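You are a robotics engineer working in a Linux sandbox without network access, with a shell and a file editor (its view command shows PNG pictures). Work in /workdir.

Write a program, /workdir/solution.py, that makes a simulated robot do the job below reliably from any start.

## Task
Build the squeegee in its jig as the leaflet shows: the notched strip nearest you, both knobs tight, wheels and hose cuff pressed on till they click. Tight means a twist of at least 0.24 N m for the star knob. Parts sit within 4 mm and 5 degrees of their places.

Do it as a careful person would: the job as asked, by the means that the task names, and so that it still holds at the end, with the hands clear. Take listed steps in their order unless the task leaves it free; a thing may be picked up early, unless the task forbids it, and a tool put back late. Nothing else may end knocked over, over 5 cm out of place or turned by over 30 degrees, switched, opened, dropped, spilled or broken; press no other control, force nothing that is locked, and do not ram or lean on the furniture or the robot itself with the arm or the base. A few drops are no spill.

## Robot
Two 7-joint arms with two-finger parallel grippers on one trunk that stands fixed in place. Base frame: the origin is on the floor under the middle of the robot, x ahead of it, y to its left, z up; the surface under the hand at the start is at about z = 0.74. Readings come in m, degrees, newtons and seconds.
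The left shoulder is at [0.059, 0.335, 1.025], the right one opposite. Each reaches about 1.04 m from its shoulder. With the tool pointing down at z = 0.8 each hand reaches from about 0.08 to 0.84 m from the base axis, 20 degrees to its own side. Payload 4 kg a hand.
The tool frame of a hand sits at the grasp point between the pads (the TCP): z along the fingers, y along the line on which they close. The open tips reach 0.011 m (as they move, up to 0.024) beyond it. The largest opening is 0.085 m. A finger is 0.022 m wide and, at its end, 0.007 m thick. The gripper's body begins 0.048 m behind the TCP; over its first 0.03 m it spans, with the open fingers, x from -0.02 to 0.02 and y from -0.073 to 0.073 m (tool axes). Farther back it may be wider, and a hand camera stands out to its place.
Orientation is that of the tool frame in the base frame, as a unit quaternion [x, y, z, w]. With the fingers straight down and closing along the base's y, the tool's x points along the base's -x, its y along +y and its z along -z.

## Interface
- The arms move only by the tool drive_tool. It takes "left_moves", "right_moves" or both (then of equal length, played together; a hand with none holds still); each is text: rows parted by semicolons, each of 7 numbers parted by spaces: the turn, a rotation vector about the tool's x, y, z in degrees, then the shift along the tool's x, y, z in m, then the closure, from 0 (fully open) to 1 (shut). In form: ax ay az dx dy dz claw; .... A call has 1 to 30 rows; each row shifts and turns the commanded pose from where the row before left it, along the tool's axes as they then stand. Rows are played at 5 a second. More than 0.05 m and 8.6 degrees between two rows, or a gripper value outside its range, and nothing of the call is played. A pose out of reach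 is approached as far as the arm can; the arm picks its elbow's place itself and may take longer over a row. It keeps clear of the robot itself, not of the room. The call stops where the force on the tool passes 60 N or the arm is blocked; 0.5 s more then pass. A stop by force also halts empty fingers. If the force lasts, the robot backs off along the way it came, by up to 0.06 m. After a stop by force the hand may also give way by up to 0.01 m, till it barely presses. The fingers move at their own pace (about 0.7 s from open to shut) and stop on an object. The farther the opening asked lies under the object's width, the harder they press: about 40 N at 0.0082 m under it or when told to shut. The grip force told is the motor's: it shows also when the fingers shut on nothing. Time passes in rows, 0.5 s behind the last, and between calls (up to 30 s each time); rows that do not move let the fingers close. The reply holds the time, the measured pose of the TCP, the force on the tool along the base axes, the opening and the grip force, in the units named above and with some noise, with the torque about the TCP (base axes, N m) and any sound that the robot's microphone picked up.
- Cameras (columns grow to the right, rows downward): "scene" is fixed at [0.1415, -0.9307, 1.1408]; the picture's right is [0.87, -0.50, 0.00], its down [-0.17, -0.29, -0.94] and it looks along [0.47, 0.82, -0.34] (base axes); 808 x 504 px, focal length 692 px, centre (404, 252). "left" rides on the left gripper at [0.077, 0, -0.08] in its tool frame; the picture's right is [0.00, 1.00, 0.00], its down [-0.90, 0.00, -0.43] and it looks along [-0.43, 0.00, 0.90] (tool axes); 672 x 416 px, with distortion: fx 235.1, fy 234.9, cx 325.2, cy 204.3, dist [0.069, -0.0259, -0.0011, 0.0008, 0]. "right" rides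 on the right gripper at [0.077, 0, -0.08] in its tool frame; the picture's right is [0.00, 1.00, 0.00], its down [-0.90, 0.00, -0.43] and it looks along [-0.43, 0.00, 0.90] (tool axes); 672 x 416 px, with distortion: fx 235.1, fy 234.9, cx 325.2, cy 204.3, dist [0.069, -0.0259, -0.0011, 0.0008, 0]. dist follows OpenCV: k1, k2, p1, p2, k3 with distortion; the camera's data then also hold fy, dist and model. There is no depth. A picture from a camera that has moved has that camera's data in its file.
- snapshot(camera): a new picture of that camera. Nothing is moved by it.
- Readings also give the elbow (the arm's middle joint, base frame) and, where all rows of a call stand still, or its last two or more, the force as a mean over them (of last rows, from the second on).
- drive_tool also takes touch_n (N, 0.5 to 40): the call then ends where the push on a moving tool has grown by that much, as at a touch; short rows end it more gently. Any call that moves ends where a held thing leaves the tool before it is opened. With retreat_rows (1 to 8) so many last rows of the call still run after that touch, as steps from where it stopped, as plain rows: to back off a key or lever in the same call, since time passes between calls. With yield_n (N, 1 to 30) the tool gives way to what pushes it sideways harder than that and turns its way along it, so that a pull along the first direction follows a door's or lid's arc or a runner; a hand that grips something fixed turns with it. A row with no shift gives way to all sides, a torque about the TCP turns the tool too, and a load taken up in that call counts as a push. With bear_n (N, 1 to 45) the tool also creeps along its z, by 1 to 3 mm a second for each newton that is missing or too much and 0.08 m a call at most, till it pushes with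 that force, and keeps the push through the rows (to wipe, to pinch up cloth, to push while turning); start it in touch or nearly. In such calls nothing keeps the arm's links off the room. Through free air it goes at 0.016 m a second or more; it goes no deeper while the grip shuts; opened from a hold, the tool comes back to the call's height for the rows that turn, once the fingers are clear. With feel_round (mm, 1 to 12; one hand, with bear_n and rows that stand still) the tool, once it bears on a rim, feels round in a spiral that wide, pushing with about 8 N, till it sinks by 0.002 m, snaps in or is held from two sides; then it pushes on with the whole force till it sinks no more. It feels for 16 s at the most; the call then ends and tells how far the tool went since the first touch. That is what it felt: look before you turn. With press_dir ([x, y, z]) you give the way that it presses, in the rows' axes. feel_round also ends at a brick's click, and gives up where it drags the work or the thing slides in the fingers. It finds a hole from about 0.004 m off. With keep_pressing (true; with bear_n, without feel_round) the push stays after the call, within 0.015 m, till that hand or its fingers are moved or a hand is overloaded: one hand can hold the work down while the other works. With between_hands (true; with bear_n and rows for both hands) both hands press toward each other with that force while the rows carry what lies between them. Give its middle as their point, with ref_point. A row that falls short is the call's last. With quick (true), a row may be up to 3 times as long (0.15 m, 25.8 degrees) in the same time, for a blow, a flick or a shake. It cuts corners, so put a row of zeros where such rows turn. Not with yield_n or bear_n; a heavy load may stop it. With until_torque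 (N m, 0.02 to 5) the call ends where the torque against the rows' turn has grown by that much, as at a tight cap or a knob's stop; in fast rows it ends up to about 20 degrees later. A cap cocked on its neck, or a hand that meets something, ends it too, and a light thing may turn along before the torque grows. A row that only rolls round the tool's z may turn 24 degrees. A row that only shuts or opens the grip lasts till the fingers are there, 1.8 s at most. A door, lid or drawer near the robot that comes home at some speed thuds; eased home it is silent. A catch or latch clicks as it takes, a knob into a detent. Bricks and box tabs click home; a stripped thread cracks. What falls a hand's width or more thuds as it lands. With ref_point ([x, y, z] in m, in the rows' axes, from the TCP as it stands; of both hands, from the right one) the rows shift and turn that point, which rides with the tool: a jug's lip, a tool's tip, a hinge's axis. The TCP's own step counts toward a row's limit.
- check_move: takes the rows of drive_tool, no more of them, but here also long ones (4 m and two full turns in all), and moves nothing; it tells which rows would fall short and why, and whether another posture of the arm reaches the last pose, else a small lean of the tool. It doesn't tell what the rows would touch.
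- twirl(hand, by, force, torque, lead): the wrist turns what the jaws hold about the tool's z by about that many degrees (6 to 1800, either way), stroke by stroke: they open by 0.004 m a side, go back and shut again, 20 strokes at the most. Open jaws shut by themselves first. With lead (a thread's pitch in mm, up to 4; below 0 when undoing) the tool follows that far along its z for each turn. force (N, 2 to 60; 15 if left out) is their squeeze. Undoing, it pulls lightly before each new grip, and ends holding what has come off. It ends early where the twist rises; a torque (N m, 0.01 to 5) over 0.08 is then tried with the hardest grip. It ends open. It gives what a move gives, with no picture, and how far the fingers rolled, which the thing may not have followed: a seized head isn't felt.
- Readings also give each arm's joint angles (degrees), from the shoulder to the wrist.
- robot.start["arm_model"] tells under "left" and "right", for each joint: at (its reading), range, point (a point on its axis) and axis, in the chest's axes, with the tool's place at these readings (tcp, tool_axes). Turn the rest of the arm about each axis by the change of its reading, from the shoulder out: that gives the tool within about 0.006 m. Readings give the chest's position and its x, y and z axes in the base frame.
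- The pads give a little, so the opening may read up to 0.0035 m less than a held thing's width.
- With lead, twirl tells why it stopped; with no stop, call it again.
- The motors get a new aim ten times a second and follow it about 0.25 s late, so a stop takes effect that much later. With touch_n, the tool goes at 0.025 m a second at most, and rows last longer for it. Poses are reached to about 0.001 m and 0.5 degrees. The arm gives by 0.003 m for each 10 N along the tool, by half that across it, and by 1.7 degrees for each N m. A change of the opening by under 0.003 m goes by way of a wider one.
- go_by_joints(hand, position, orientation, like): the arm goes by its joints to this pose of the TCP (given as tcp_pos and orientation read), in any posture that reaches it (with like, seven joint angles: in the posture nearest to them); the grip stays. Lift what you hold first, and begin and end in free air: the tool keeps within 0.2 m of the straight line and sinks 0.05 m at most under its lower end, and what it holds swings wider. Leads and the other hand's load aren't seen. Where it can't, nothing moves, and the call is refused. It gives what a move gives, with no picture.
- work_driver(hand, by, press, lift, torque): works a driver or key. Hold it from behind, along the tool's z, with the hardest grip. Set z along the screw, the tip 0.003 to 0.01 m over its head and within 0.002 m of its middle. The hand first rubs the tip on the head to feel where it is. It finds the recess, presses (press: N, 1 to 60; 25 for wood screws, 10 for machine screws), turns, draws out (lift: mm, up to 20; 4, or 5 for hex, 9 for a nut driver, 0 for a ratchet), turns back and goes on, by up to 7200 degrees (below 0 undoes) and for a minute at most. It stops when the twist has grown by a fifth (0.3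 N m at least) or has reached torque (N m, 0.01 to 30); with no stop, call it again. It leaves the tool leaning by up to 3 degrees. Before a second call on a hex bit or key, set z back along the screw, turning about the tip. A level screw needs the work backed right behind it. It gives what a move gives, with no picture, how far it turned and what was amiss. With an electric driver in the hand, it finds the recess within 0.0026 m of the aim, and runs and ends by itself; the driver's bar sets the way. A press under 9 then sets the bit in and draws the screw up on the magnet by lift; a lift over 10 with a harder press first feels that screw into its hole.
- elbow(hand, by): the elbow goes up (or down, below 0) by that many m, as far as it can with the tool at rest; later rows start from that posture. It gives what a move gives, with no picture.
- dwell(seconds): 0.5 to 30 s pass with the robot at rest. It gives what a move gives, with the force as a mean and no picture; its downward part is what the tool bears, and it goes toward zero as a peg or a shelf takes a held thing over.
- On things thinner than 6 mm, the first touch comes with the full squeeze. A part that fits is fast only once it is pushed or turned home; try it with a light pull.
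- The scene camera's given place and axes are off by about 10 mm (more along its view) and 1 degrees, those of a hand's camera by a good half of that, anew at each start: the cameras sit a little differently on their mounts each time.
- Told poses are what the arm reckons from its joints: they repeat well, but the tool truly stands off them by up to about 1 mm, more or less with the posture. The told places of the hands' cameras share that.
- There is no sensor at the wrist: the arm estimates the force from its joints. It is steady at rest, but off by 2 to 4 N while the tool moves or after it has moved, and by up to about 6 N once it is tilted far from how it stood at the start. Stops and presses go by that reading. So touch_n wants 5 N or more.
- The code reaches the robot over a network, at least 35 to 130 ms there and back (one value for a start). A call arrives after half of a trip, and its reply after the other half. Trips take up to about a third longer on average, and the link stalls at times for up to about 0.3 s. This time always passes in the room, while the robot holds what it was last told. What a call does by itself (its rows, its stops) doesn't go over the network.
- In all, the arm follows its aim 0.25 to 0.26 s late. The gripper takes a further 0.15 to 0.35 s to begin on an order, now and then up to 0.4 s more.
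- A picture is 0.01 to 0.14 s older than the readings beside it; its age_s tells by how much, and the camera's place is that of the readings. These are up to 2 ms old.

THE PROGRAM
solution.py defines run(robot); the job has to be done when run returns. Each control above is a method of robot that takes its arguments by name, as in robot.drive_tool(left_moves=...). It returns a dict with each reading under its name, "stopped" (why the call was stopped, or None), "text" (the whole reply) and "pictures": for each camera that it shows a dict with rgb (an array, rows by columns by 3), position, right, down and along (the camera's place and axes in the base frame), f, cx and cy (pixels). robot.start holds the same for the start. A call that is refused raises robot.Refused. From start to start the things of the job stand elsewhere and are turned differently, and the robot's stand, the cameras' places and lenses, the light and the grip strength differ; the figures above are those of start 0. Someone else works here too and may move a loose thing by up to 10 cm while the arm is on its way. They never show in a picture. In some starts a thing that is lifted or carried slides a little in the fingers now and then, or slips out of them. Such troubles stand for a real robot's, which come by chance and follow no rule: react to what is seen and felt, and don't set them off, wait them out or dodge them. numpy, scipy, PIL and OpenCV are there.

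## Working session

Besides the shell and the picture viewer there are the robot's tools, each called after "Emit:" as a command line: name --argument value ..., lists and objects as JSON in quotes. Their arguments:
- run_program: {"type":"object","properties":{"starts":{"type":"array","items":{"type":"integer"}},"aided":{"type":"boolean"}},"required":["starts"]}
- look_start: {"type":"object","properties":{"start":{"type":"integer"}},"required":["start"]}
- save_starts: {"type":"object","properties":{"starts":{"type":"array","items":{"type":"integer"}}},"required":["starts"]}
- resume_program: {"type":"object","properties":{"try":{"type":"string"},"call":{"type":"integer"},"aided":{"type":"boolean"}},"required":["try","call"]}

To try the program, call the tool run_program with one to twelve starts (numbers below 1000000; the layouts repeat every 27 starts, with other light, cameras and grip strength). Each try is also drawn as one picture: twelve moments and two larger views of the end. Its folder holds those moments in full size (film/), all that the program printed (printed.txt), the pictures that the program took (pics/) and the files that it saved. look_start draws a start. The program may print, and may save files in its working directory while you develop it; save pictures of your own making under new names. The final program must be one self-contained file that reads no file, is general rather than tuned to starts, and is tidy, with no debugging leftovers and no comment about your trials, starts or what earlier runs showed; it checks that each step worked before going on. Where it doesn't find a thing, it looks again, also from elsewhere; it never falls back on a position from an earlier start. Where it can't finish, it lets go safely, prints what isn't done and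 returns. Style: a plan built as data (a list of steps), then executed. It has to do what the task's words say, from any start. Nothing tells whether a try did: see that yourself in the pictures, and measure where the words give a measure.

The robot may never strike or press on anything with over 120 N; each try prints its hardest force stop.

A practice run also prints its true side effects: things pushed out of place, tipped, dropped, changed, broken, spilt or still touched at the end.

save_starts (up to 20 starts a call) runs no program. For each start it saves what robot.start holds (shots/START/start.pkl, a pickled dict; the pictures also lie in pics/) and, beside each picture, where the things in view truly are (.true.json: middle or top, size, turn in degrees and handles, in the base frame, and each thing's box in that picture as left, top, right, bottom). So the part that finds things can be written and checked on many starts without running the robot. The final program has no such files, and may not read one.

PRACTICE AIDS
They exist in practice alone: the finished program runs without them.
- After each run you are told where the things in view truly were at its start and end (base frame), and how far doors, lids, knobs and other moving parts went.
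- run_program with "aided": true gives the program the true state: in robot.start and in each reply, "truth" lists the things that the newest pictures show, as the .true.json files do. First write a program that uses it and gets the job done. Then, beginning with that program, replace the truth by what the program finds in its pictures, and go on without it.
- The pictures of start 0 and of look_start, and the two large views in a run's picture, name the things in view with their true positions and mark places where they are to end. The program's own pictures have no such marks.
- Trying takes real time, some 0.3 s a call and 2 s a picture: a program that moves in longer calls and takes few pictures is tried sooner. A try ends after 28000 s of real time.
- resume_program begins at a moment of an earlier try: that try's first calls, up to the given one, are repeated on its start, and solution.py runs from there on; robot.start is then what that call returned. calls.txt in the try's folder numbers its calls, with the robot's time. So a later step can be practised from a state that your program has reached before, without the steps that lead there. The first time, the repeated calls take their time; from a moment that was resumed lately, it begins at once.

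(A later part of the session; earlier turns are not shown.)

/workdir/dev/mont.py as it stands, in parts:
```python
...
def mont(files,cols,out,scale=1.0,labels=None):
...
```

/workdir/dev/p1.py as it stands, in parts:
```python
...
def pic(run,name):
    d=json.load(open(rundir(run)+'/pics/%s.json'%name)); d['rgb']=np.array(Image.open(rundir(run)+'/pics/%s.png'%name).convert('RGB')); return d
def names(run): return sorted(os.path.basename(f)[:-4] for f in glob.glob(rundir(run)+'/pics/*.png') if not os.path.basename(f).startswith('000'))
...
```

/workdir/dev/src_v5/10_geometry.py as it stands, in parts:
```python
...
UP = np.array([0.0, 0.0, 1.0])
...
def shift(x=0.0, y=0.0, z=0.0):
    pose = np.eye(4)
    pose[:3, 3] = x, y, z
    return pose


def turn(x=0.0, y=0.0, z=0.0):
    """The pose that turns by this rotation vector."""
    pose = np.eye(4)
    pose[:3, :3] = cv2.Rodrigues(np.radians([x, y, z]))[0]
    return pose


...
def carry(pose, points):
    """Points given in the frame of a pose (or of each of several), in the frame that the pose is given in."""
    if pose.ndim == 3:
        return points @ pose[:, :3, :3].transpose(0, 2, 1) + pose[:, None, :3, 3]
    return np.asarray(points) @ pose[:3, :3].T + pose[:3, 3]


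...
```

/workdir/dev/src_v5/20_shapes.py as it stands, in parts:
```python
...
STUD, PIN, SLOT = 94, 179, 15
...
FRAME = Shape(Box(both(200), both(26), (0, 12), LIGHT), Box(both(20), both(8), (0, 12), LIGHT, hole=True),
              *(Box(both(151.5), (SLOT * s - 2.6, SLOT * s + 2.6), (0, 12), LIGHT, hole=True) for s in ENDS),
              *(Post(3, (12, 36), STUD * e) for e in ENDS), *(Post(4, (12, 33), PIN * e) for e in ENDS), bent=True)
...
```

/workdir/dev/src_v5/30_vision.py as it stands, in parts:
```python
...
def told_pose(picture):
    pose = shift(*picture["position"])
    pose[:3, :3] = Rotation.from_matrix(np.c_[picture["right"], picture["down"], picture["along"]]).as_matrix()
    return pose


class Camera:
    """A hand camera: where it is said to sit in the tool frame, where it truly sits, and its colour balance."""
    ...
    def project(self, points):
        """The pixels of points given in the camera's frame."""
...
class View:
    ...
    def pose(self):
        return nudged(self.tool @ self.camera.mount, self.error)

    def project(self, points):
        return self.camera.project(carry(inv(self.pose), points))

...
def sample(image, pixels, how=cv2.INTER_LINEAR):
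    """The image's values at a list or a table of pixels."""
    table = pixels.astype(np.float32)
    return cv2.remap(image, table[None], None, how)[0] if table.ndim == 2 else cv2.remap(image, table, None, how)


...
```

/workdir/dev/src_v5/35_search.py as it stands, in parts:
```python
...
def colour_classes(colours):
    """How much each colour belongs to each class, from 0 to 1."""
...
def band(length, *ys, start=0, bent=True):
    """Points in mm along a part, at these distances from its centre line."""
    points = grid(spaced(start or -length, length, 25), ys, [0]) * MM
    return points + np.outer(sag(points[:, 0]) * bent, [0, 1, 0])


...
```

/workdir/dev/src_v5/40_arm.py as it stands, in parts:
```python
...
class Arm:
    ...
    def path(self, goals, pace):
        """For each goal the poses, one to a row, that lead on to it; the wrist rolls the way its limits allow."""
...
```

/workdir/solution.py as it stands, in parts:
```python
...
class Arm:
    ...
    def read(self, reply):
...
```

View /workdir/runs/029_start118/film.png

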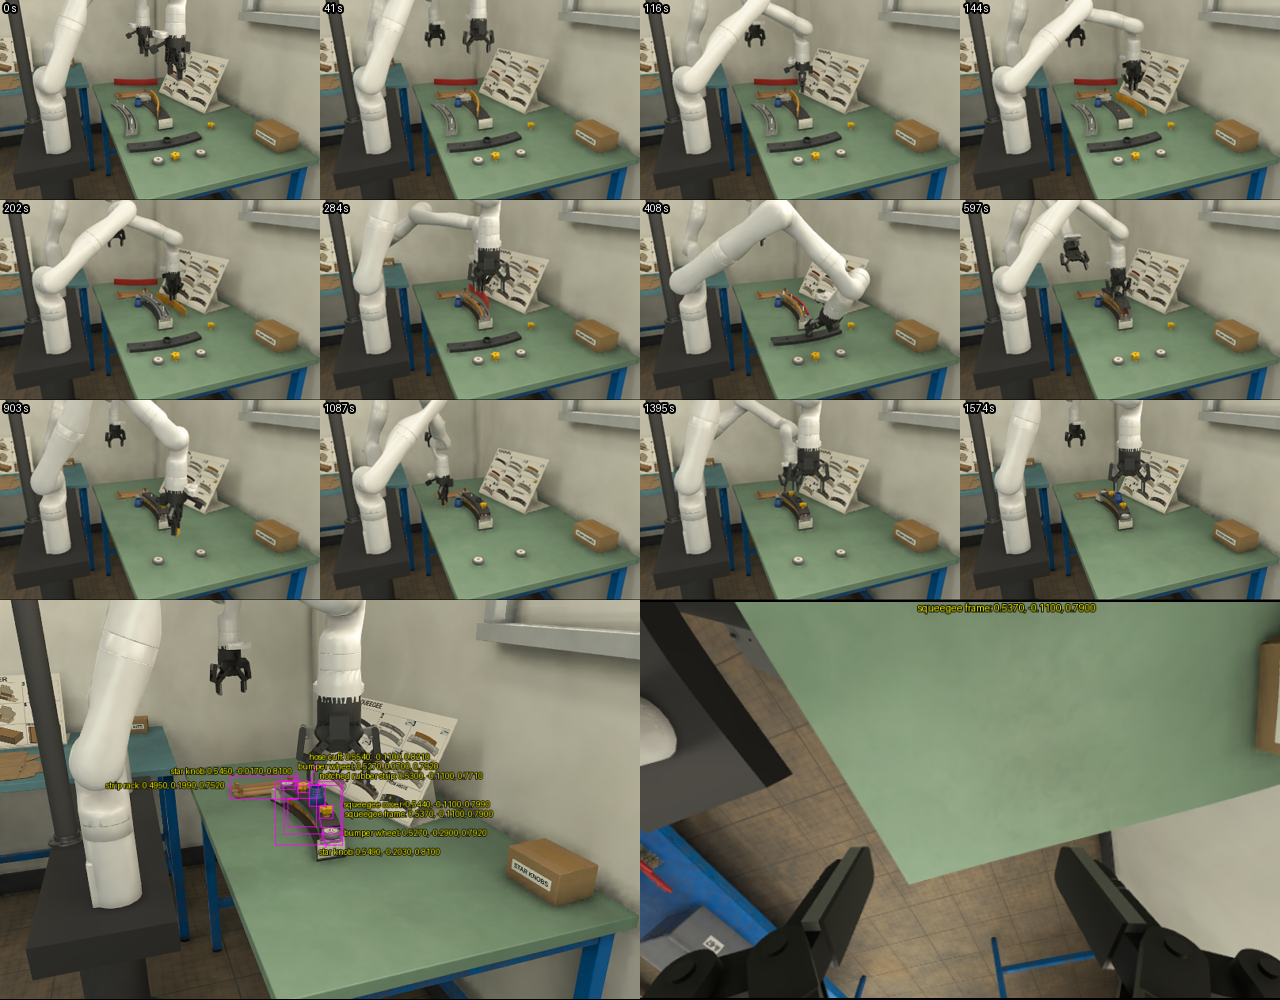

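```bash
cd /workdir && ls runs/029_start118/film && python3 -c "
from PIL import Image
import glob
for f in sorted(glob.glob('runs/029_start118/film/*'))[-3:]: print(f,Image.open(f).size)
print(Image.open('runs/029_start118/film.png').size)"; tail -3 runs/029_start118/calls.txt
```

```text
00_0s.png
01_41s.png
02_116s.png
03_144s.png
04_202s.png
05_284s.png
06_408s.png
07_597s.png
08_903s.png
09_1087s.png
10_1395s.png
11_1574s.png
runs/029_start118/film/09_1087s.png (640, 400)
runs/029_start118/film/10_1395s.png (640, 400)
runs/029_start118/film/11_1574s.png (640, 400)
(1280, 1000)
576 1570.5 s drive_tool
577 1570.6 s snapshot
578 1573.7 s drive_tool
```

```bash
cd /workdir && cat > dev/p4.py <<'EOF'
# for each final-build run: the clearest picture of both seated strips, and the last picture, cropped round the frame
import sys; sys.path.insert(0,'/workdir/dev')
from p1 import *
F={112:(.538,.039),113:(.588,-.011),114:(.638,.04),115:(.637,-.01),116:(.587,.09),117:(.537,-.06),118:(.537,-.11),119:(.687,.09),120:(.637,-.06),121:(.537,-.06),122:(.537,-.011),123:(.587,-.011)}
ims=[];labs=[]
for s,(x,y) in F.items():
    run='029_start%d'%s; pose=shift(*[x,y,.79])@turn(z=-90)@shift(*-np.mean(FRAME.bounds,0))
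    line=lambda side: carry(pose,band(140,side*SLOT)+.02*UP)
    def prj(p,pts):
        c=Camera(np.eye(4),p); return c.project(carry(inv(told_pose(p)),pts))
    best=(0,None); N=names(run)
    for n in N[20:-20]:
        p=pic(run,n); sh=[]
        for side,name in ((1,'red'),(-1,'yellow')):
            px=prj(p,line(side)); m=cv2.dilate(colour_classes(p['rgb'].astype(np.float32))[name],np.ones((7,7))); sh.append(sample(m,px).mean())
        low=carry(pose,band(140,SLOT)+.05*UP); m=colour_classes(p['rgb'].astype(np.float32))['red']
        sc=min(sh)**3*(1-sample(m,prj(p,low)).mean())/norm(np.array(p['position'])-pose[:3,3])
        if sc>best[0]: best=sc,n
    for n in (best[1],N[-1]):
        p=pic(run,n); px=prj(p,carry(pose,FRAME.skin)); a=np.maximum(px.min(0)-18,0).astype(int); b=(px.max(0)+18).astype(int)
        im=p['rgb'][a[1]:b[1],a[0]:b[0],::-1]
        if im.shape[0]>im.shape[1]: im=np.rot90(im)
        k=min(400/im.shape[1],200/im.shape[0]); ims.append(cv2.resize(np.ascontiguousarray(im),None,fx=k,fy=k,interpolation=cv2.INTER_AREA)); labs.append('%d'%s)
mont(ims,4,'/workdir/dev/m.png',1,labs)
EOF
python3 dev/p4.py
```

```text
(no output)
```

View /workdir/dev/m.png

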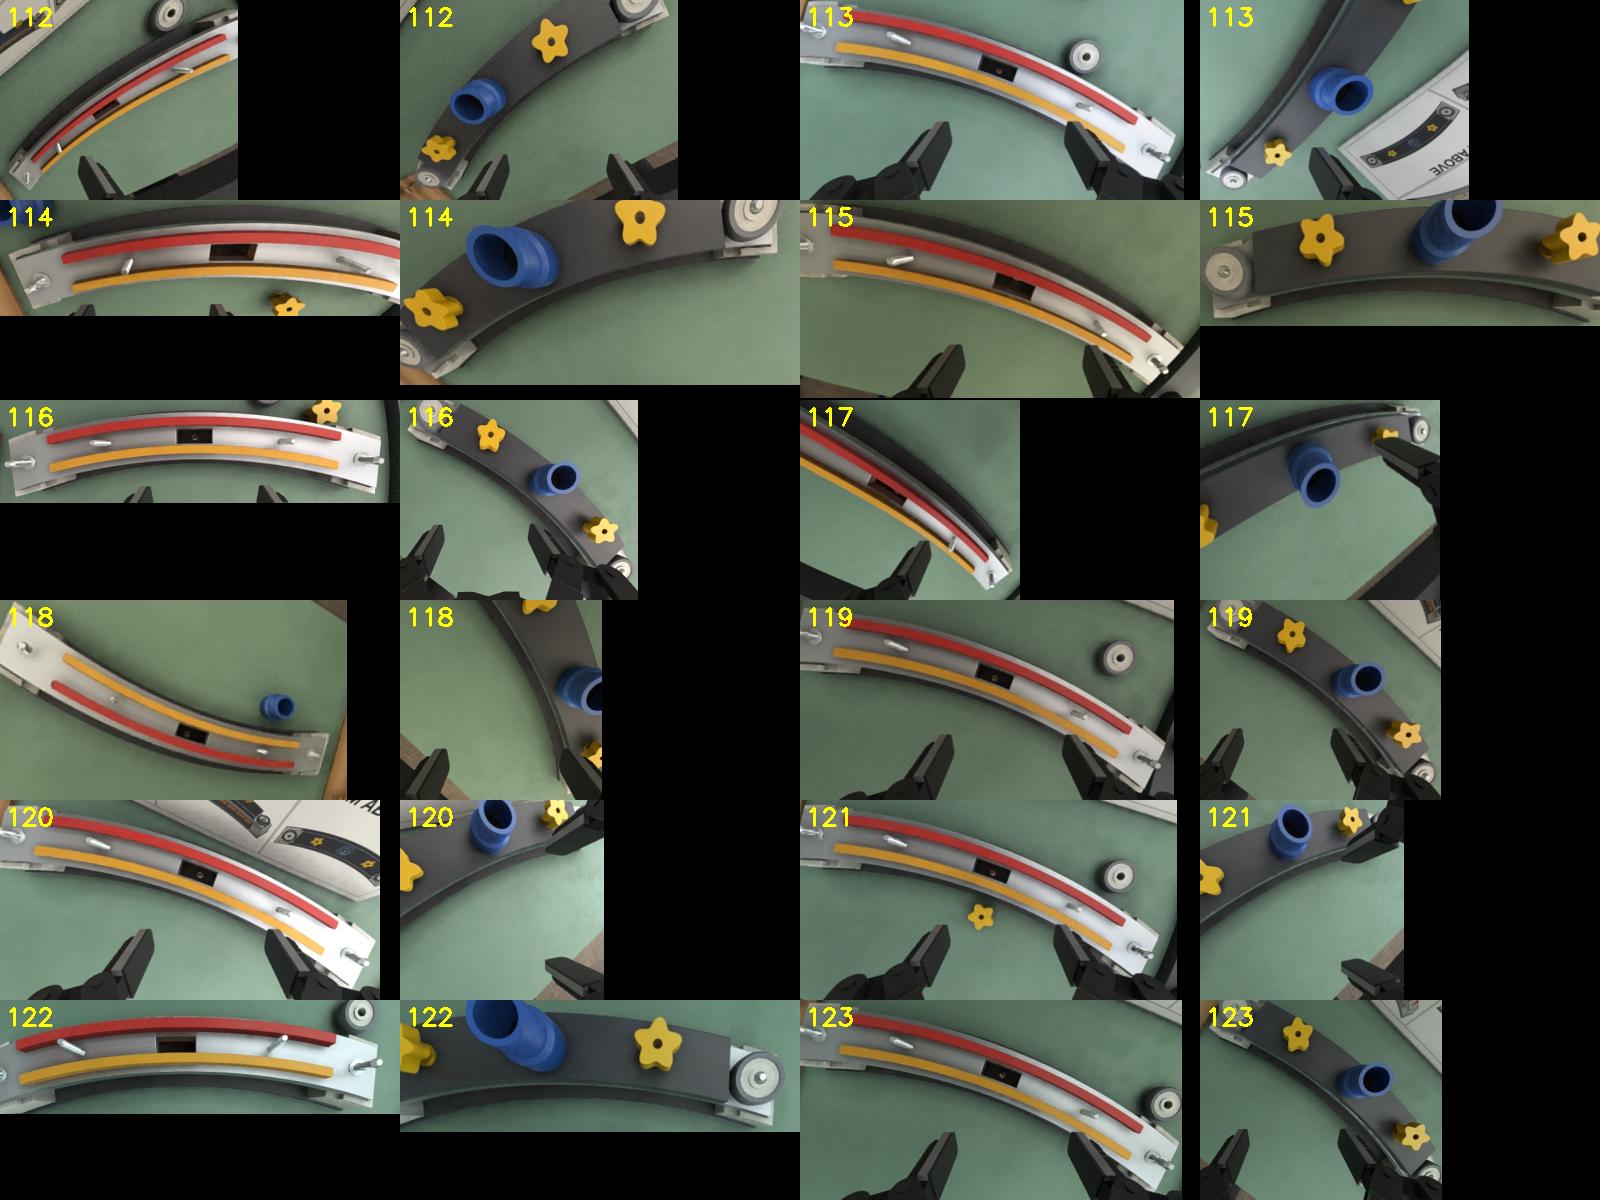

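```bash
cd /workdir && cmp solution.py runs/029_start112/solution.py && echo same file
```

```text
same file
```

Emit:
run_program --starts '[124,125,126,127,128,129,130,131,132,133,134,135]'

```text
start 124: the program ran to its end; ended at 1196 s after 408 calls; force stops 0; side effects: none; picture: runs/030_start124/film.png
truly, at the start (base frame, m): squeegee frame middle [0.404, 0.008, 0.758], turned -81.0 degrees; notched rubber strip middle [0.575, 0.144, 0.767], turned -101.0 degrees; plain rubber strip middle [0.495, 0.323, 0.767], turned 0.0 degrees; squeegee cover middle [0.588, -0.214, 0.755], turned -112.0 degrees; star knob middle [0.584, -0.443, 0.751], turned -142.0 degrees; star knob middle [0.4, -0.492, 0.751], turned -148.0 degrees; bumper wheel middle [0.361, -0.244, 0.747], turned 90.0 degrees; bumper wheel middle [0.391, -0.331, 0.747], turned -17.0 degrees; hose cuff middle [0.35, 0.482, 0.762], turned 39.0 degrees; strip rack middle [0.495, 0.299, 0.752], turned 0.0 degrees; leaflet middle [0.837, 0.035, 0.873], turned -81.0 degrees
truly, at the end (base frame, m): squeegee frame middle [0.537, -0.011, 0.79], turned -90.0 degrees; squeegee cover middle [0.544, -0.01, 0.799], turned -90.0 degrees; star knob middle [0.545, -0.105, 0.81], turned -166.0 degrees; star knob middle [0.545, 0.083, 0.81], turned 175.0 degrees; bumper wheel middle [0.527, -0.191, 0.792], turned 74.0 degrees; bumper wheel middle [0.527, 0.169, 0.792], turned -17.0 degrees; hose cuff middle [0.554, -0.01, 0.821], turned 36.0 degrees; strip rack middle [0.495, 0.299, 0.752], turned 0.0 degrees
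The squeegee is built.

start 125: the program ran to its end; ended at 1198 s after 423 calls; force stops 0; side effects: none; picture: runs/030_start125/film.png
truly, at the start (base frame, m): squeegee frame middle [0.474, 0.073, 0.758], turned -93.0 degrees; notched rubber strip middle [0.638, 0.238, 0.766], turned 90.0 degrees; plain rubber strip middle [0.514, 0.462, 0.767], turned 11.0 degrees; squeegee cover middle [0.53, -0.2, 0.755], turned 177.0 degrees; star knob middle [0.379, -0.073, 0.751], turned 2.0 degrees; star knob middle [0.589, -0.395, 0.751], turned -2.0 degrees; bumper wheel middle [0.464, -0.405, 0.747], turned 102.0 degrees; bumper wheel middle [0.439, -0.296, 0.747], turned -115.0 degrees; hose cuff middle [0.442, 0.583, 0.762], turned 172.0 degrees; strip rack middle [0.518, 0.439, 0.752], turned 11.0 degrees; leaflet middle [0.868, 0.106, 0.873], turned -103.0 degrees
truly, at the end (base frame, m): squeegee frame middle [0.587, 0.091, 0.79], turned -90.0 degrees; notched rubber strip middle [0.579, 0.092, 0.771], turned -90.0 degrees; squeegee cover middle [0.593, 0.091, 0.799], turned -90.0 degrees; star knob middle [0.598, 0.184, 0.81], turned -21.0 degrees; star knob middle [0.598, -0.004, 0.81], turned -35.0 degrees; bumper wheel middle [0.576, 0.271, 0.792], turned 94.0 degrees; bumper wheel middle [0.577, -0.089, 0.792], turned -23.0 degrees; hose cuff middle [0.604, 0.091, 0.821], turned 121.0 degrees; strip rack middle [0.518, 0.438, 0.752], turned 11.0 degrees
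Trying to press the first wheel on: the fingers did not get round the first wheel.
The squeegee is built.

start 126: the program ran to its end; ended at 1418 s after 508 calls; force stops 0; side effects: none; picture: runs/030_start126/film.png
truly, at the start (base frame, m): squeegee frame middle [0.403, 0.001, 0.758], turned -104.0 degrees; notched rubber strip middle [0.507, 0.251, 0.767], turned 4.0 degrees; plain rubber strip middle [0.504, 0.305, 0.767], turned 4.0 degrees; squeegee cover middle [0.494, -0.334, 0.755], turned -173.0 degrees; star knob middle [0.538, -0.531, 0.751], turned -124.0 degrees; star knob middle [0.485, -0.469, 0.751], turned 177.0 degrees; bumper wheel middle [0.661, -0.149, 0.747], turned -28.0 degrees; bumper wheel middle [0.47, -0.539, 0.747], turned 3.0 degrees; hose cuff middle [0.394, 0.392, 0.762], turned 160.0 degrees; strip rack middle [0.505, 0.282, 0.752], turned 4.0 degrees; leaflet middle [0.83, -0.078, 0.873], turned -97.0 degrees
truly, at the end (base frame, m): squeegee frame middle [0.537, -0.011, 0.79], turned -90.0 degrees; notched rubber strip middle [0.53, -0.01, 0.771], turned -90.0 degrees; squeegee cover middle [0.544, -0.011, 0.799], turned -90.0 degrees; star knob middle [0.545, 0.084, 0.81], turned 156.0 degrees; star knob middle [0.545, -0.104, 0.81], turned 139.0 degrees; bumper wheel middle [0.527, -0.191, 0.792], turned -101.0 degrees; bumper wheel middle [0.527, 0.169, 0.792], turned 66.0 degrees; hose cuff middle [0.554, -0.011, 0.821], turned 162.0 degrees; strip rack middle [0.505, 0.281, 0.752], turned 3.0 degrees
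Trying to screw the first knob tight: the first knob slipped out of the fingers.
Trying to screw the first knob tight: the first knob slipped out of the fingers.
Trying to press the first wheel on: the first wheel slipped out of the fingers.
The squeegee is built.

start 127: the program ran to its end; ended at 1197 s after 425 calls; force stops 0; side effects: none; picture: runs/030_start127/film.png
truly, at the start (base frame, m): squeegee frame middle [0.412, 0.031, 0.758], turned -94.0 degrees; notched rubber strip middle [0.686, 0.188, 0.761], turned -89.0 degrees; plain rubber strip middle [0.615, 0.095, 0.767], turned 89.0 degrees; squeegee cover middle [0.543, -0.227, 0.755], turned 180.0 degrees; star knob middle [0.551, -0.343, 0.751], turned -66.0 degrees; star knob middle [0.422, -0.363, 0.751], turned 65.0 degrees; bumper wheel middle [0.726, -0.33, 0.747], turned -78.0 degrees; bumper wheel middle [0.647, -0.408, 0.747], turned 18.0 degrees; hose cuff middle [0.394, 0.385, 0.762], turned -22.0 degrees; strip rack middle [0.545, 0.349, 0.752], turned 0.0 degrees
truly, at the end (base frame, m): squeegee frame middle [0.587, 0.041, 0.79], turned -90.0 degrees; notched rubber strip middle [0.58, 0.041, 0.771], turned -90.0 degrees; squeegee cover middle [0.594, 0.041, 0.799], turned -90.0 degrees; star knob middle [0.595, -0.053, 0.81], turned 161.0 degrees; star knob middle [0.595, 0.135, 0.81], turned 158.0 degrees; bumper wheel middle [0.576, 0.221, 0.792], turned -150.0 degrees; bumper wheel middle [0.577, -0.139, 0.792], turned 37.0 degrees; hose cuff middle [0.604, 0.041, 0.821], turned -19.0 degrees; strip rack middle [0.545, 0.349, 0.752], turned 0.0 degrees
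Trying to press the second wheel on: the fingers did not get round the second wheel.
The squeegee is built.

start 128: the program ran to its end; ended at 1199 s after 444 calls; force stops 0; side effects: none; picture: runs/030_start128/film.png
truly, at the start (base frame, m): squeegee frame middle [0.467, 0.024, 0.758], turned -98.0 degrees; notched rubber strip middle [0.669, 0.184, 0.753], turned -63.0 degrees; plain rubber strip middle [0.538, 0.387, 0.767], turned 6.0 degrees; squeegee cover middle [0.529, -0.244, 0.755], turned 177.0 degrees; star knob middle [0.38, -0.373, 0.751], turned 53.0 degrees; star knob middle [0.644, -0.041, 0.751], turned -112.0 degrees; bumper wheel middle [0.626, -0.355, 0.747], turned 171.0 degrees; bumper wheel middle [0.76, -0.365, 0.747], turned -36.0 degrees; hose cuff middle [0.411, 0.494, 0.762], turned 28.0 degrees; strip rack middle [0.541, 0.364, 0.752], turned 6.0 degrees
truly, at the end (base frame, m): squeegee frame middle [0.587, 0.039, 0.79], turned -90.0 degrees; notched rubber strip middle [0.58, 0.04, 0.771], turned -90.0 degrees; squeegee cover middle [0.594, 0.04, 0.799], turned -90.0 degrees; star knob middle [0.598, -0.055, 0.81], turned -6.0 degrees; star knob middle [0.595, 0.132, 0.81], turned -150.0 degrees; bumper wheel middle [0.577, 0.219, 0.792], turned 102.0 degrees; bumper wheel middle [0.577, -0.141, 0.792], turned -18.0 degrees; hose cuff middle [0.605, 0.04, 0.821], turned -25.0 degrees; strip rack middle [0.541, 0.363, 0.752], turned 6.0 degrees
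Trying to press the second wheel on: the second wheel is not where it was.
The squeegee is built.

start 129: the program ran to its end; ended at 1091 s after 349 calls; force stops 0; side effects: none; picture: runs/030_start129/film.png
truly, at the start (base frame, m): squeegee frame middle [0.454, -0.063, 0.758], turned -90.0 degrees; notched rubber strip middle [0.53, 0.205, 0.767], turned -3.0 degrees; plain rubber strip middle [0.533, 0.259, 0.767], turned -3.0 degrees; squeegee cover middle [0.486, -0.327, 0.755], turned 0.0 degrees; star knob middle [0.426, -0.46, 0.751], turned 165.0 degrees; star knob middle [0.519, -0.41, 0.751], turned -153.0 degrees; bumper wheel middle [0.669, -0.106, 0.747], turned -73.0 degrees; bumper wheel middle [0.734, -0.311, 0.747], turned -11.0 degrees; hose cuff middle [0.505, 0.408, 0.762], turned -4.0 degrees; strip rack middle [0.532, 0.236, 0.752], turned -3.0 degrees
truly, at the end (base frame, m): squeegee frame middle [0.538, -0.061, 0.79], turned -90.0 degrees; notched rubber strip middle [0.531, -0.06, 0.771], turned -90.0 degrees; squeegee cover middle [0.546, -0.06, 0.799], turned -90.0 degrees; star knob middle [0.546, -0.154, 0.81], turned 141.0 degrees; star knob middle [0.546, 0.033, 0.81], turned 176.0 degrees; bumper wheel middle [0.527, -0.241, 0.792], turned -71.0 degrees; bumper wheel middle [0.528, 0.119, 0.792], turned -13.0 degrees; hose cuff middle [0.556, -0.06, 0.821], turned -19.0 degrees; strip rack middle [0.532, 0.235, 0.752], turned -3.0 degrees
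The squeegee is built.

start 130: the program ran to its end; ended at 1054 s after 340 calls; force stops 0; side effects: none; picture: runs/030_start130/film.png
truly, at the start (base frame, m): squeegee frame middle [0.438, -0.06, 0.758], turned -90.0 degrees; notched rubber strip middle [0.361, 0.006, 0.761], turned 89.0 degrees; plain rubber strip middle [0.582, 0.258, 0.767], turned -12.0 degrees; squeegee cover middle [0.603, -0.367, 0.755], turned -176.0 degrees; star knob middle [0.377, -0.52, 0.751], turned 119.0 degrees; star knob middle [0.502, -0.564, 0.751], turned -95.0 degrees; bumper wheel middle [0.531, -0.147, 0.747], turned -159.0 degrees; bumper wheel middle [0.615, -0.567, 0.747], turned 50.0 degrees; hose cuff middle [0.637, 0.466, 0.762], turned 15.0 degrees; strip rack middle [0.577, 0.235, 0.752], turned -12.0 degrees
truly, at the end (base frame, m): squeegee frame middle [0.588, -0.06, 0.79], turned -90.0 degrees; notched rubber strip middle [0.581, -0.06, 0.771], turned -90.0 degrees; squeegee cover middle [0.595, -0.06, 0.799], turned -89.0 degrees; star knob middle [0.598, -0.156, 0.81], turned -77.0 degrees; star knob middle [0.596, 0.033, 0.81], turned -139.0 degrees; bumper wheel middle [0.577, 0.12, 0.792], turned 146.0 degrees; bumper wheel middle [0.578, -0.24, 0.792], turned 49.0 degrees; hose cuff middle [0.605, -0.06, 0.821], turned 17.0 degrees; strip rack middle [0.577, 0.235, 0.752], turned -12.0 degrees
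The squeegee is built.

start 131: the program ran to its end; ended at 1419 s after 533 calls; force stops 0; side effects: none; picture: runs/030_start131/film.png
truly, at the start (base frame, m): squeegee frame middle [0.467, 0.084, 0.758], turned -104.0 degrees; notched rubber strip middle [0.627, 0.344, 0.753], turned -8.0 degrees; plain rubber strip middle [0.644, 0.472, 0.767], turned -11.0 degrees; squeegee cover middle [0.659, -0.227, 0.755], turned 173.0 degrees; star knob middle [0.634, -0.063, 0.751], turned 104.0 degrees; star knob middle [0.374, -0.335, 0.751], turned 96.0 degrees; bumper wheel middle [0.714, -0.362, 0.747], turned 33.0 degrees; bumper wheel middle [0.538, -0.362, 0.747], turned 24.0 degrees; hose cuff middle [0.426, 0.433, 0.762], turned 49.0 degrees; strip rack middle [0.664, 0.424, 0.752], turned -12.0 degrees
truly, at the end (base frame, m): squeegee frame middle [0.587, 0.09, 0.79], turned -90.0 degrees; notched rubber strip middle [0.58, 0.089, 0.771], turned -90.0 degrees; squeegee cover middle [0.594, 0.09, 0.799], turned -90.0 degrees; star knob middle [0.597, -0.003, 0.81], turned 73.0 degrees; star knob middle [0.598, 0.185, 0.81], turned 68.0 degrees; bumper wheel middle [0.577, -0.09, 0.792], turned 35.0 degrees; bumper wheel middle [0.577, 0.27, 0.792], turned -37.0 degrees; hose cuff middle [0.604, 0.09, 0.821], turned 34.0 degrees; strip rack middle [0.664, 0.424, 0.752], turned -12.0 degrees
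Trying to put the plain strip into the far slot: the plain strip slipped out of the fingers.
Trying to lay the cover on: the cover slipped out of the fingers.
Trying to press the second wheel on: the second wheel slipped out of the fingers.
The squeegee is built.

start 132: the program ran to its end; ended at 1332 s after 477 calls; force stops 0; side effects: none; picture: runs/030_start132/film.png
truly, at the start (base frame, m): squeegee frame middle [0.472, -0.136, 0.758], turned 97.0 degrees; notched rubber strip middle [0.716, 0.185, 0.767], turned 7.0 degrees; plain rubber strip middle [0.709, 0.239, 0.767], turned 7.0 degrees; squeegee cover middle [0.576, -0.398, 0.755], turned 179.0 degrees; star knob middle [0.463, -0.568, 0.751], turned 177.0 degrees; star knob middle [0.566, -0.551, 0.751], turned 135.0 degrees; bumper wheel middle [0.442, -0.481, 0.747], turned -160.0 degrees; bumper wheel middle [0.713, -0.555, 0.747], turned -153.0 degrees; hose cuff middle [0.599, 0.439, 0.762], turned -79.0 degrees; strip rack middle [0.712, 0.215, 0.752], turned 7.0 degrees
truly, at the end (base frame, m): squeegee frame middle [0.638, -0.11, 0.79], turned -90.0 degrees; notched rubber strip middle [0.631, -0.111, 0.771], turned -90.0 degrees; plain rubber strip middle [0.661, -0.11, 0.771], turned -90.0 degrees; squeegee cover middle [0.645, -0.111, 0.799], turned -90.0 degrees; star knob middle [0.646, -0.015, 0.81], turned 132.0 degrees; star knob middle [0.647, -0.203, 0.81], turned 106.0 degrees; bumper wheel middle [0.627, 0.07, 0.792], turned 161.0 degrees; bumper wheel middle [0.628, -0.29, 0.792], turned 131.0 degrees; hose cuff middle [0.655, -0.111, 0.821], turned -81.0 degrees
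Trying to put the notched strip into the near slot: the notched strip slipped out of the fingers.
Trying to press the first wheel on: the first wheel slipped out of the fingers.
The squeegee is built.

start 133: the program ran to its end; ended at 1322 s after 481 calls; force stops 0; side effects: none; picture: runs/030_start133/film.png
truly, at the start (base frame, m): squeegee frame middle [0.538, -0.052, 0.758], turned -91.0 degrees; notched rubber strip middle [0.619, 0.049, 0.761], turned -90.0 degrees; plain rubber strip middle [0.642, 0.315, 0.767], turned 3.0 degrees; squeegee cover middle [0.645, -0.329, 0.755], turned 172.0 degrees; star knob middle [0.862, -0.36, 0.751], turned -107.0 degrees; star knob middle [0.689, -0.441, 0.751], turned -18.0 degrees; bumper wheel middle [0.497, -0.486, 0.747], turned 71.0 degrees; bumper wheel middle [0.8, -0.128, 0.747], turned -104.0 degrees; hose cuff middle [0.743, 0.099, 0.762], turned 176.0 degrees; strip rack middle [0.643, 0.291, 0.752], turned 3.0 degrees
truly, at the end (base frame, m): squeegee frame middle [0.688, -0.06, 0.79], turned -90.0 degrees; notched rubber strip middle [0.681, -0.061, 0.771], turned -90.0 degrees; plain rubber strip middle [0.711, -0.061, 0.771], turned -90.0 degrees; squeegee cover middle [0.695, -0.061, 0.799], turned -90.0 degrees; star knob middle [0.696, -0.155, 0.81], turned -132.0 degrees; star knob middle [0.698, 0.033, 0.81], turned -42.0 degrees; bumper wheel middle [0.678, -0.24, 0.792], turned 90.0 degrees; bumper wheel middle [0.677, 0.12, 0.792], turned -142.0 degrees; hose cuff middle [0.705, -0.061, 0.821], turned 178.0 degrees; strip rack middle [0.643, 0.292, 0.752], turned 3.0 degrees
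The squeegee is built.

start 134: the program ran to its end; ended at 1151 s after 410 calls; force stops 0; side effects: none; picture: runs/030_start134/film.png
truly, at the start (base frame, m): squeegee frame middle [0.52, 0.093, 0.758], turned -98.0 degrees; notched rubber strip middle [0.553, 0.47, 0.761], turned 12.0 degrees; plain rubber strip middle [0.62, 0.616, 0.761], turned 165.0 degrees; squeegee cover middle [0.585, -0.198, 0.755], turned -179.0 degrees; star knob middle [0.724, -0.41, 0.751], turned -116.0 degrees; star knob middle [0.895, -0.152, 0.751], turned 158.0 degrees; bumper wheel middle [0.476, -0.313, 0.747], turned 97.0 degrees; bumper wheel middle [0.844, -0.269, 0.747], turned 3.0 degrees; hose cuff middle [0.715, 0.272, 0.762], turned -120.0 degrees; strip rack middle [0.595, 0.399, 0.752], turned 0.0 degrees
truly, at the end (base frame, m): squeegee frame middle [0.638, 0.09, 0.79], turned -90.0 degrees; notched rubber strip middle [0.631, 0.091, 0.771], turned -90.0 degrees; squeegee cover middle [0.645, 0.091, 0.799], turned -90.0 degrees; star knob middle [0.647, 0.184, 0.81], turned -149.0 degrees; star knob middle [0.646, -0.003, 0.81], turned 158.0 degrees; bumper wheel middle [0.628, -0.09, 0.792], turned 99.0 degrees; bumper wheel middle [0.628, 0.27, 0.792], turned -15.0 degrees; hose cuff middle [0.655, 0.091, 0.821], turned -117.0 degrees; strip rack middle [0.595, 0.399, 0.752], turned 0.0 degrees
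The squeegee is built.

start 135: the program ran to its end; ended at 1066 s after 363 calls; force stops 0; side effects: none; picture: runs/030_start135/film.png
truly, at the start (base frame, m): squeegee frame middle [0.561, -0.02, 0.758], turned -88.0 degrees; notched rubber strip middle [0.628, 0.247, 0.767], turned -1.0 degrees; plain rubber strip middle [0.629, 0.301, 0.767], turned -1.0 degrees; squeegee cover middle [0.706, -0.366, 0.755], turned 177.0 degrees; star knob middle [0.478, -0.163, 0.751], turned 83.0 degrees; star knob middle [0.513, -0.412, 0.751], turned -2.0 degrees; bumper wheel middle [0.655, -0.531, 0.747], turned 150.0 degrees; bumper wheel middle [0.495, -0.476, 0.747], turned -94.0 degrees; hose cuff middle [0.625, 0.423, 0.762], turned -50.0 degrees; leaflet middle [0.848, -0.037, 0.873], turned -84.0 degrees; strip rack middle [0.629, 0.278, 0.752], turned -1.0 degrees
truly, at the end (base frame, m): squeegee frame middle [0.637, -0.061, 0.79], turned -90.0 degrees; notched rubber strip middle [0.63, -0.062, 0.771], turned -90.0 degrees; squeegee cover middle [0.644, -0.06, 0.799], turned -90.0 degrees; star knob middle [0.648, 0.034, 0.81], turned 45.0 degrees; star knob middle [0.648, -0.156, 0.81], turned -43.0 degrees; bumper wheel middle [0.627, 0.119, 0.792], turned -138.0 degrees; bumper wheel middle [0.627, -0.241, 0.792], turned -75.0 degrees; hose cuff middle [0.654, -0.06, 0.821], turned -47.0 degrees; strip rack middle [0.629, 0.277, 0.752], turned -1.0 degrees
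The squeegee is built.
```

```bash
cd /workdir && python3 - <<'EOF'
import re
s=open('dev/p4.py').read()
s=re.sub(r"F=\{.*\}\n","F={124:(.537,-.011),125:(.587,.091),126:(.537,-.011),127:(.587,.041),128:(.587,.039),129:(.538,-.061),130:(.588,-.06),131:(.587,.09),132:(.638,-.11),133:(.688,-.06),134:(.638,.09),135:(.637,-.061)}\n",s).replace('029_start','030_start')
open('dev/p5.py','w').write(s)
EOF
python3 dev/p5.py; cmp solution.py runs/030_start135/solution.py && echo same file
echo "slips:"; grep -c "slipped" runs/029_*/printed.txt runs/030_*/printed.txt | grep -v ":0"; cat runs/029_*/printed.txt runs/030_*/printed.txt | sed 's/.*: the //' | sed -E 's/(first|second) //' | sort | uniq -c; grep -n "#" solution.py | grep -v -- "-----" | cut -c1-130
```

```text
same file
slips:
runs/029_start121/printed.txt:1
runs/029_start122/printed.txt:1
runs/029_start123/printed.txt:1
runs/030_start126/printed.txt:3
runs/030_start131/printed.txt:3
runs/030_start132/printed.txt:2
     24 The squeegee is built.
      1 cover does not sit in its place.
      1 cover is not where it was.
      2 cover slipped out of the fingers.
      3 fingers did not get round the wheel.
      1 knob does not get tight.
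      1 knob is not where it was.
      2 knob slipped out of the fingers.
      3 notched strip slipped out of the fingers.
      1 plain strip slipped out of the fingers.
      2 wheel is not where it was.
      3 wheel slipped out of the fingers.
104:# Sizes in mm. x runs along a part, y to its convex side, z up from its underside.
108:# Mixes of red, green and blue in which a face stands out from what lies behind it.
685:# How each shape may look from above: a pattern of (height in mm, colour class, whether it should show, points),
686:# the poses that the shape may have in that pattern, and how far it may be off them.
719:# How each part may look after a fall: a pattern in space, and how far it may be tilted.
725:# Poses in which a shape looks much the same at first sight.
732:# Things that only have to be kept clear of: a pattern, and the shape's pose in it.
961:# The tool's pose in the part's frame, the width between the pads, how poor a grip it is, and whether the part can
962:# be put in its place with it. A makeshift grip may turn out much narrower, and has its own way to set the part down.
1024:# How a part can rest on the table besides upright, and how many times it then has to be turned.
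1471:# A part, what it goes on, its pose there, from what height over that it is lowered, and what joins the two.
1506:# How a strip goes in: the depth of its leading end, how far that keeps from the slot's end and how far it is
1507:# swung aside, in mm, and the strip's slant.
```

View /workdir/dev/m.png

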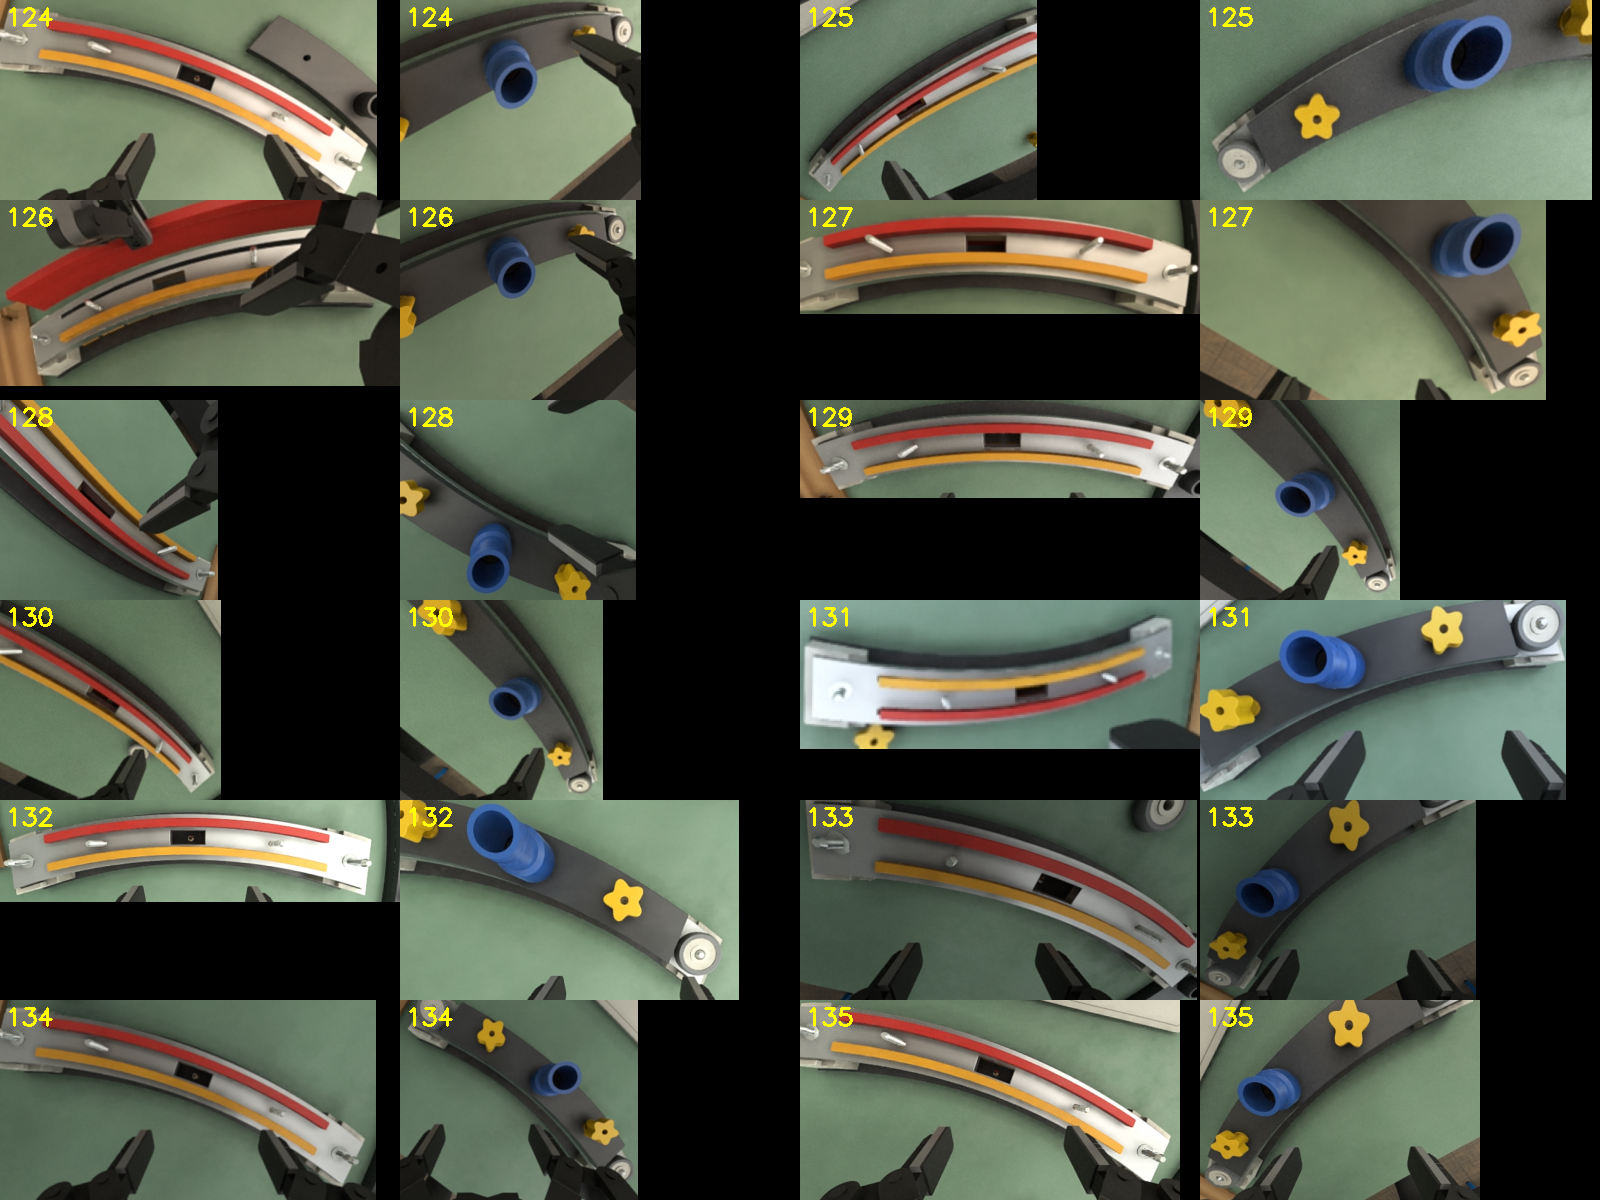

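```bash
cd /workdir && python3 - <<'EOF'
import sys; sys.path.insert(0,'/workdir/dev')
from p1 import *
run='030_start126'; N=names(run)
red=[(colour_classes(pic(run,n)['rgb'].astype(np.float32))['red']>.5).sum() for n in N[:60]]
i=int(np.argmax(red)); sel=N[i+2:i+8]; print(sel)
mont([np.ascontiguousarray(pic(run,n)['rgb'][:,:,::-1]) for n in sel],3,'/workdir/dev/m.png',.7,[n[:3] for n in sel])
EOF
```

```text
['153_left', '155_right', '156_left', '176_right', '178_right', '180_right']
```

View /workdir/dev/m.png

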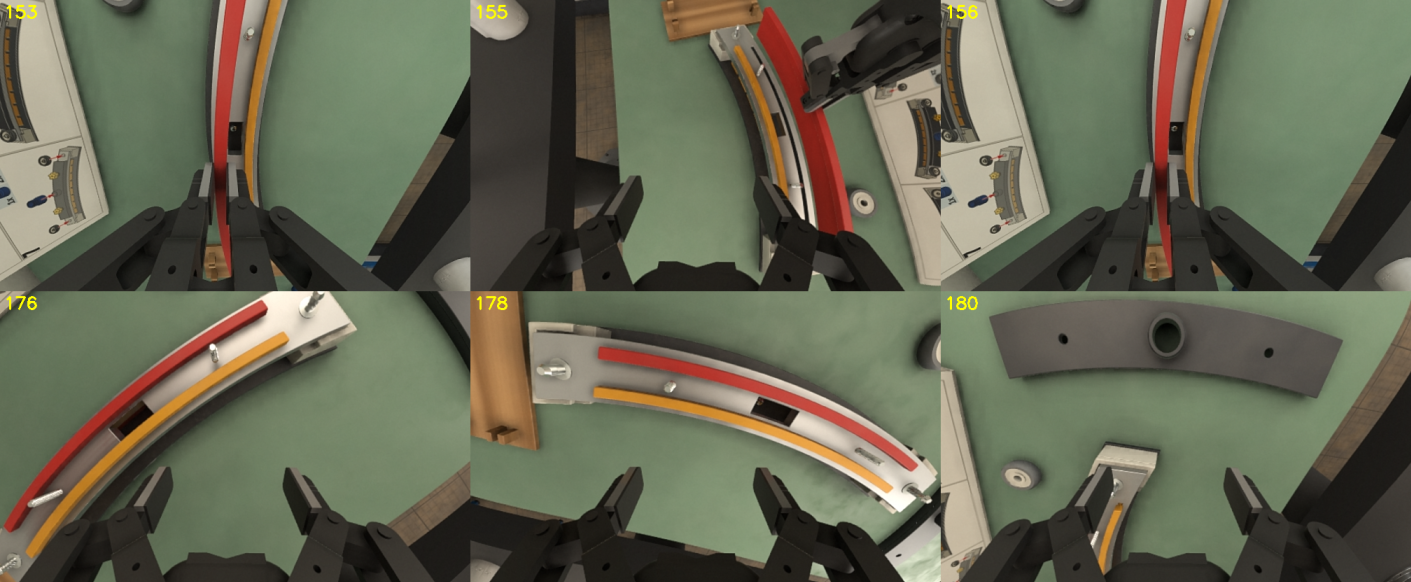

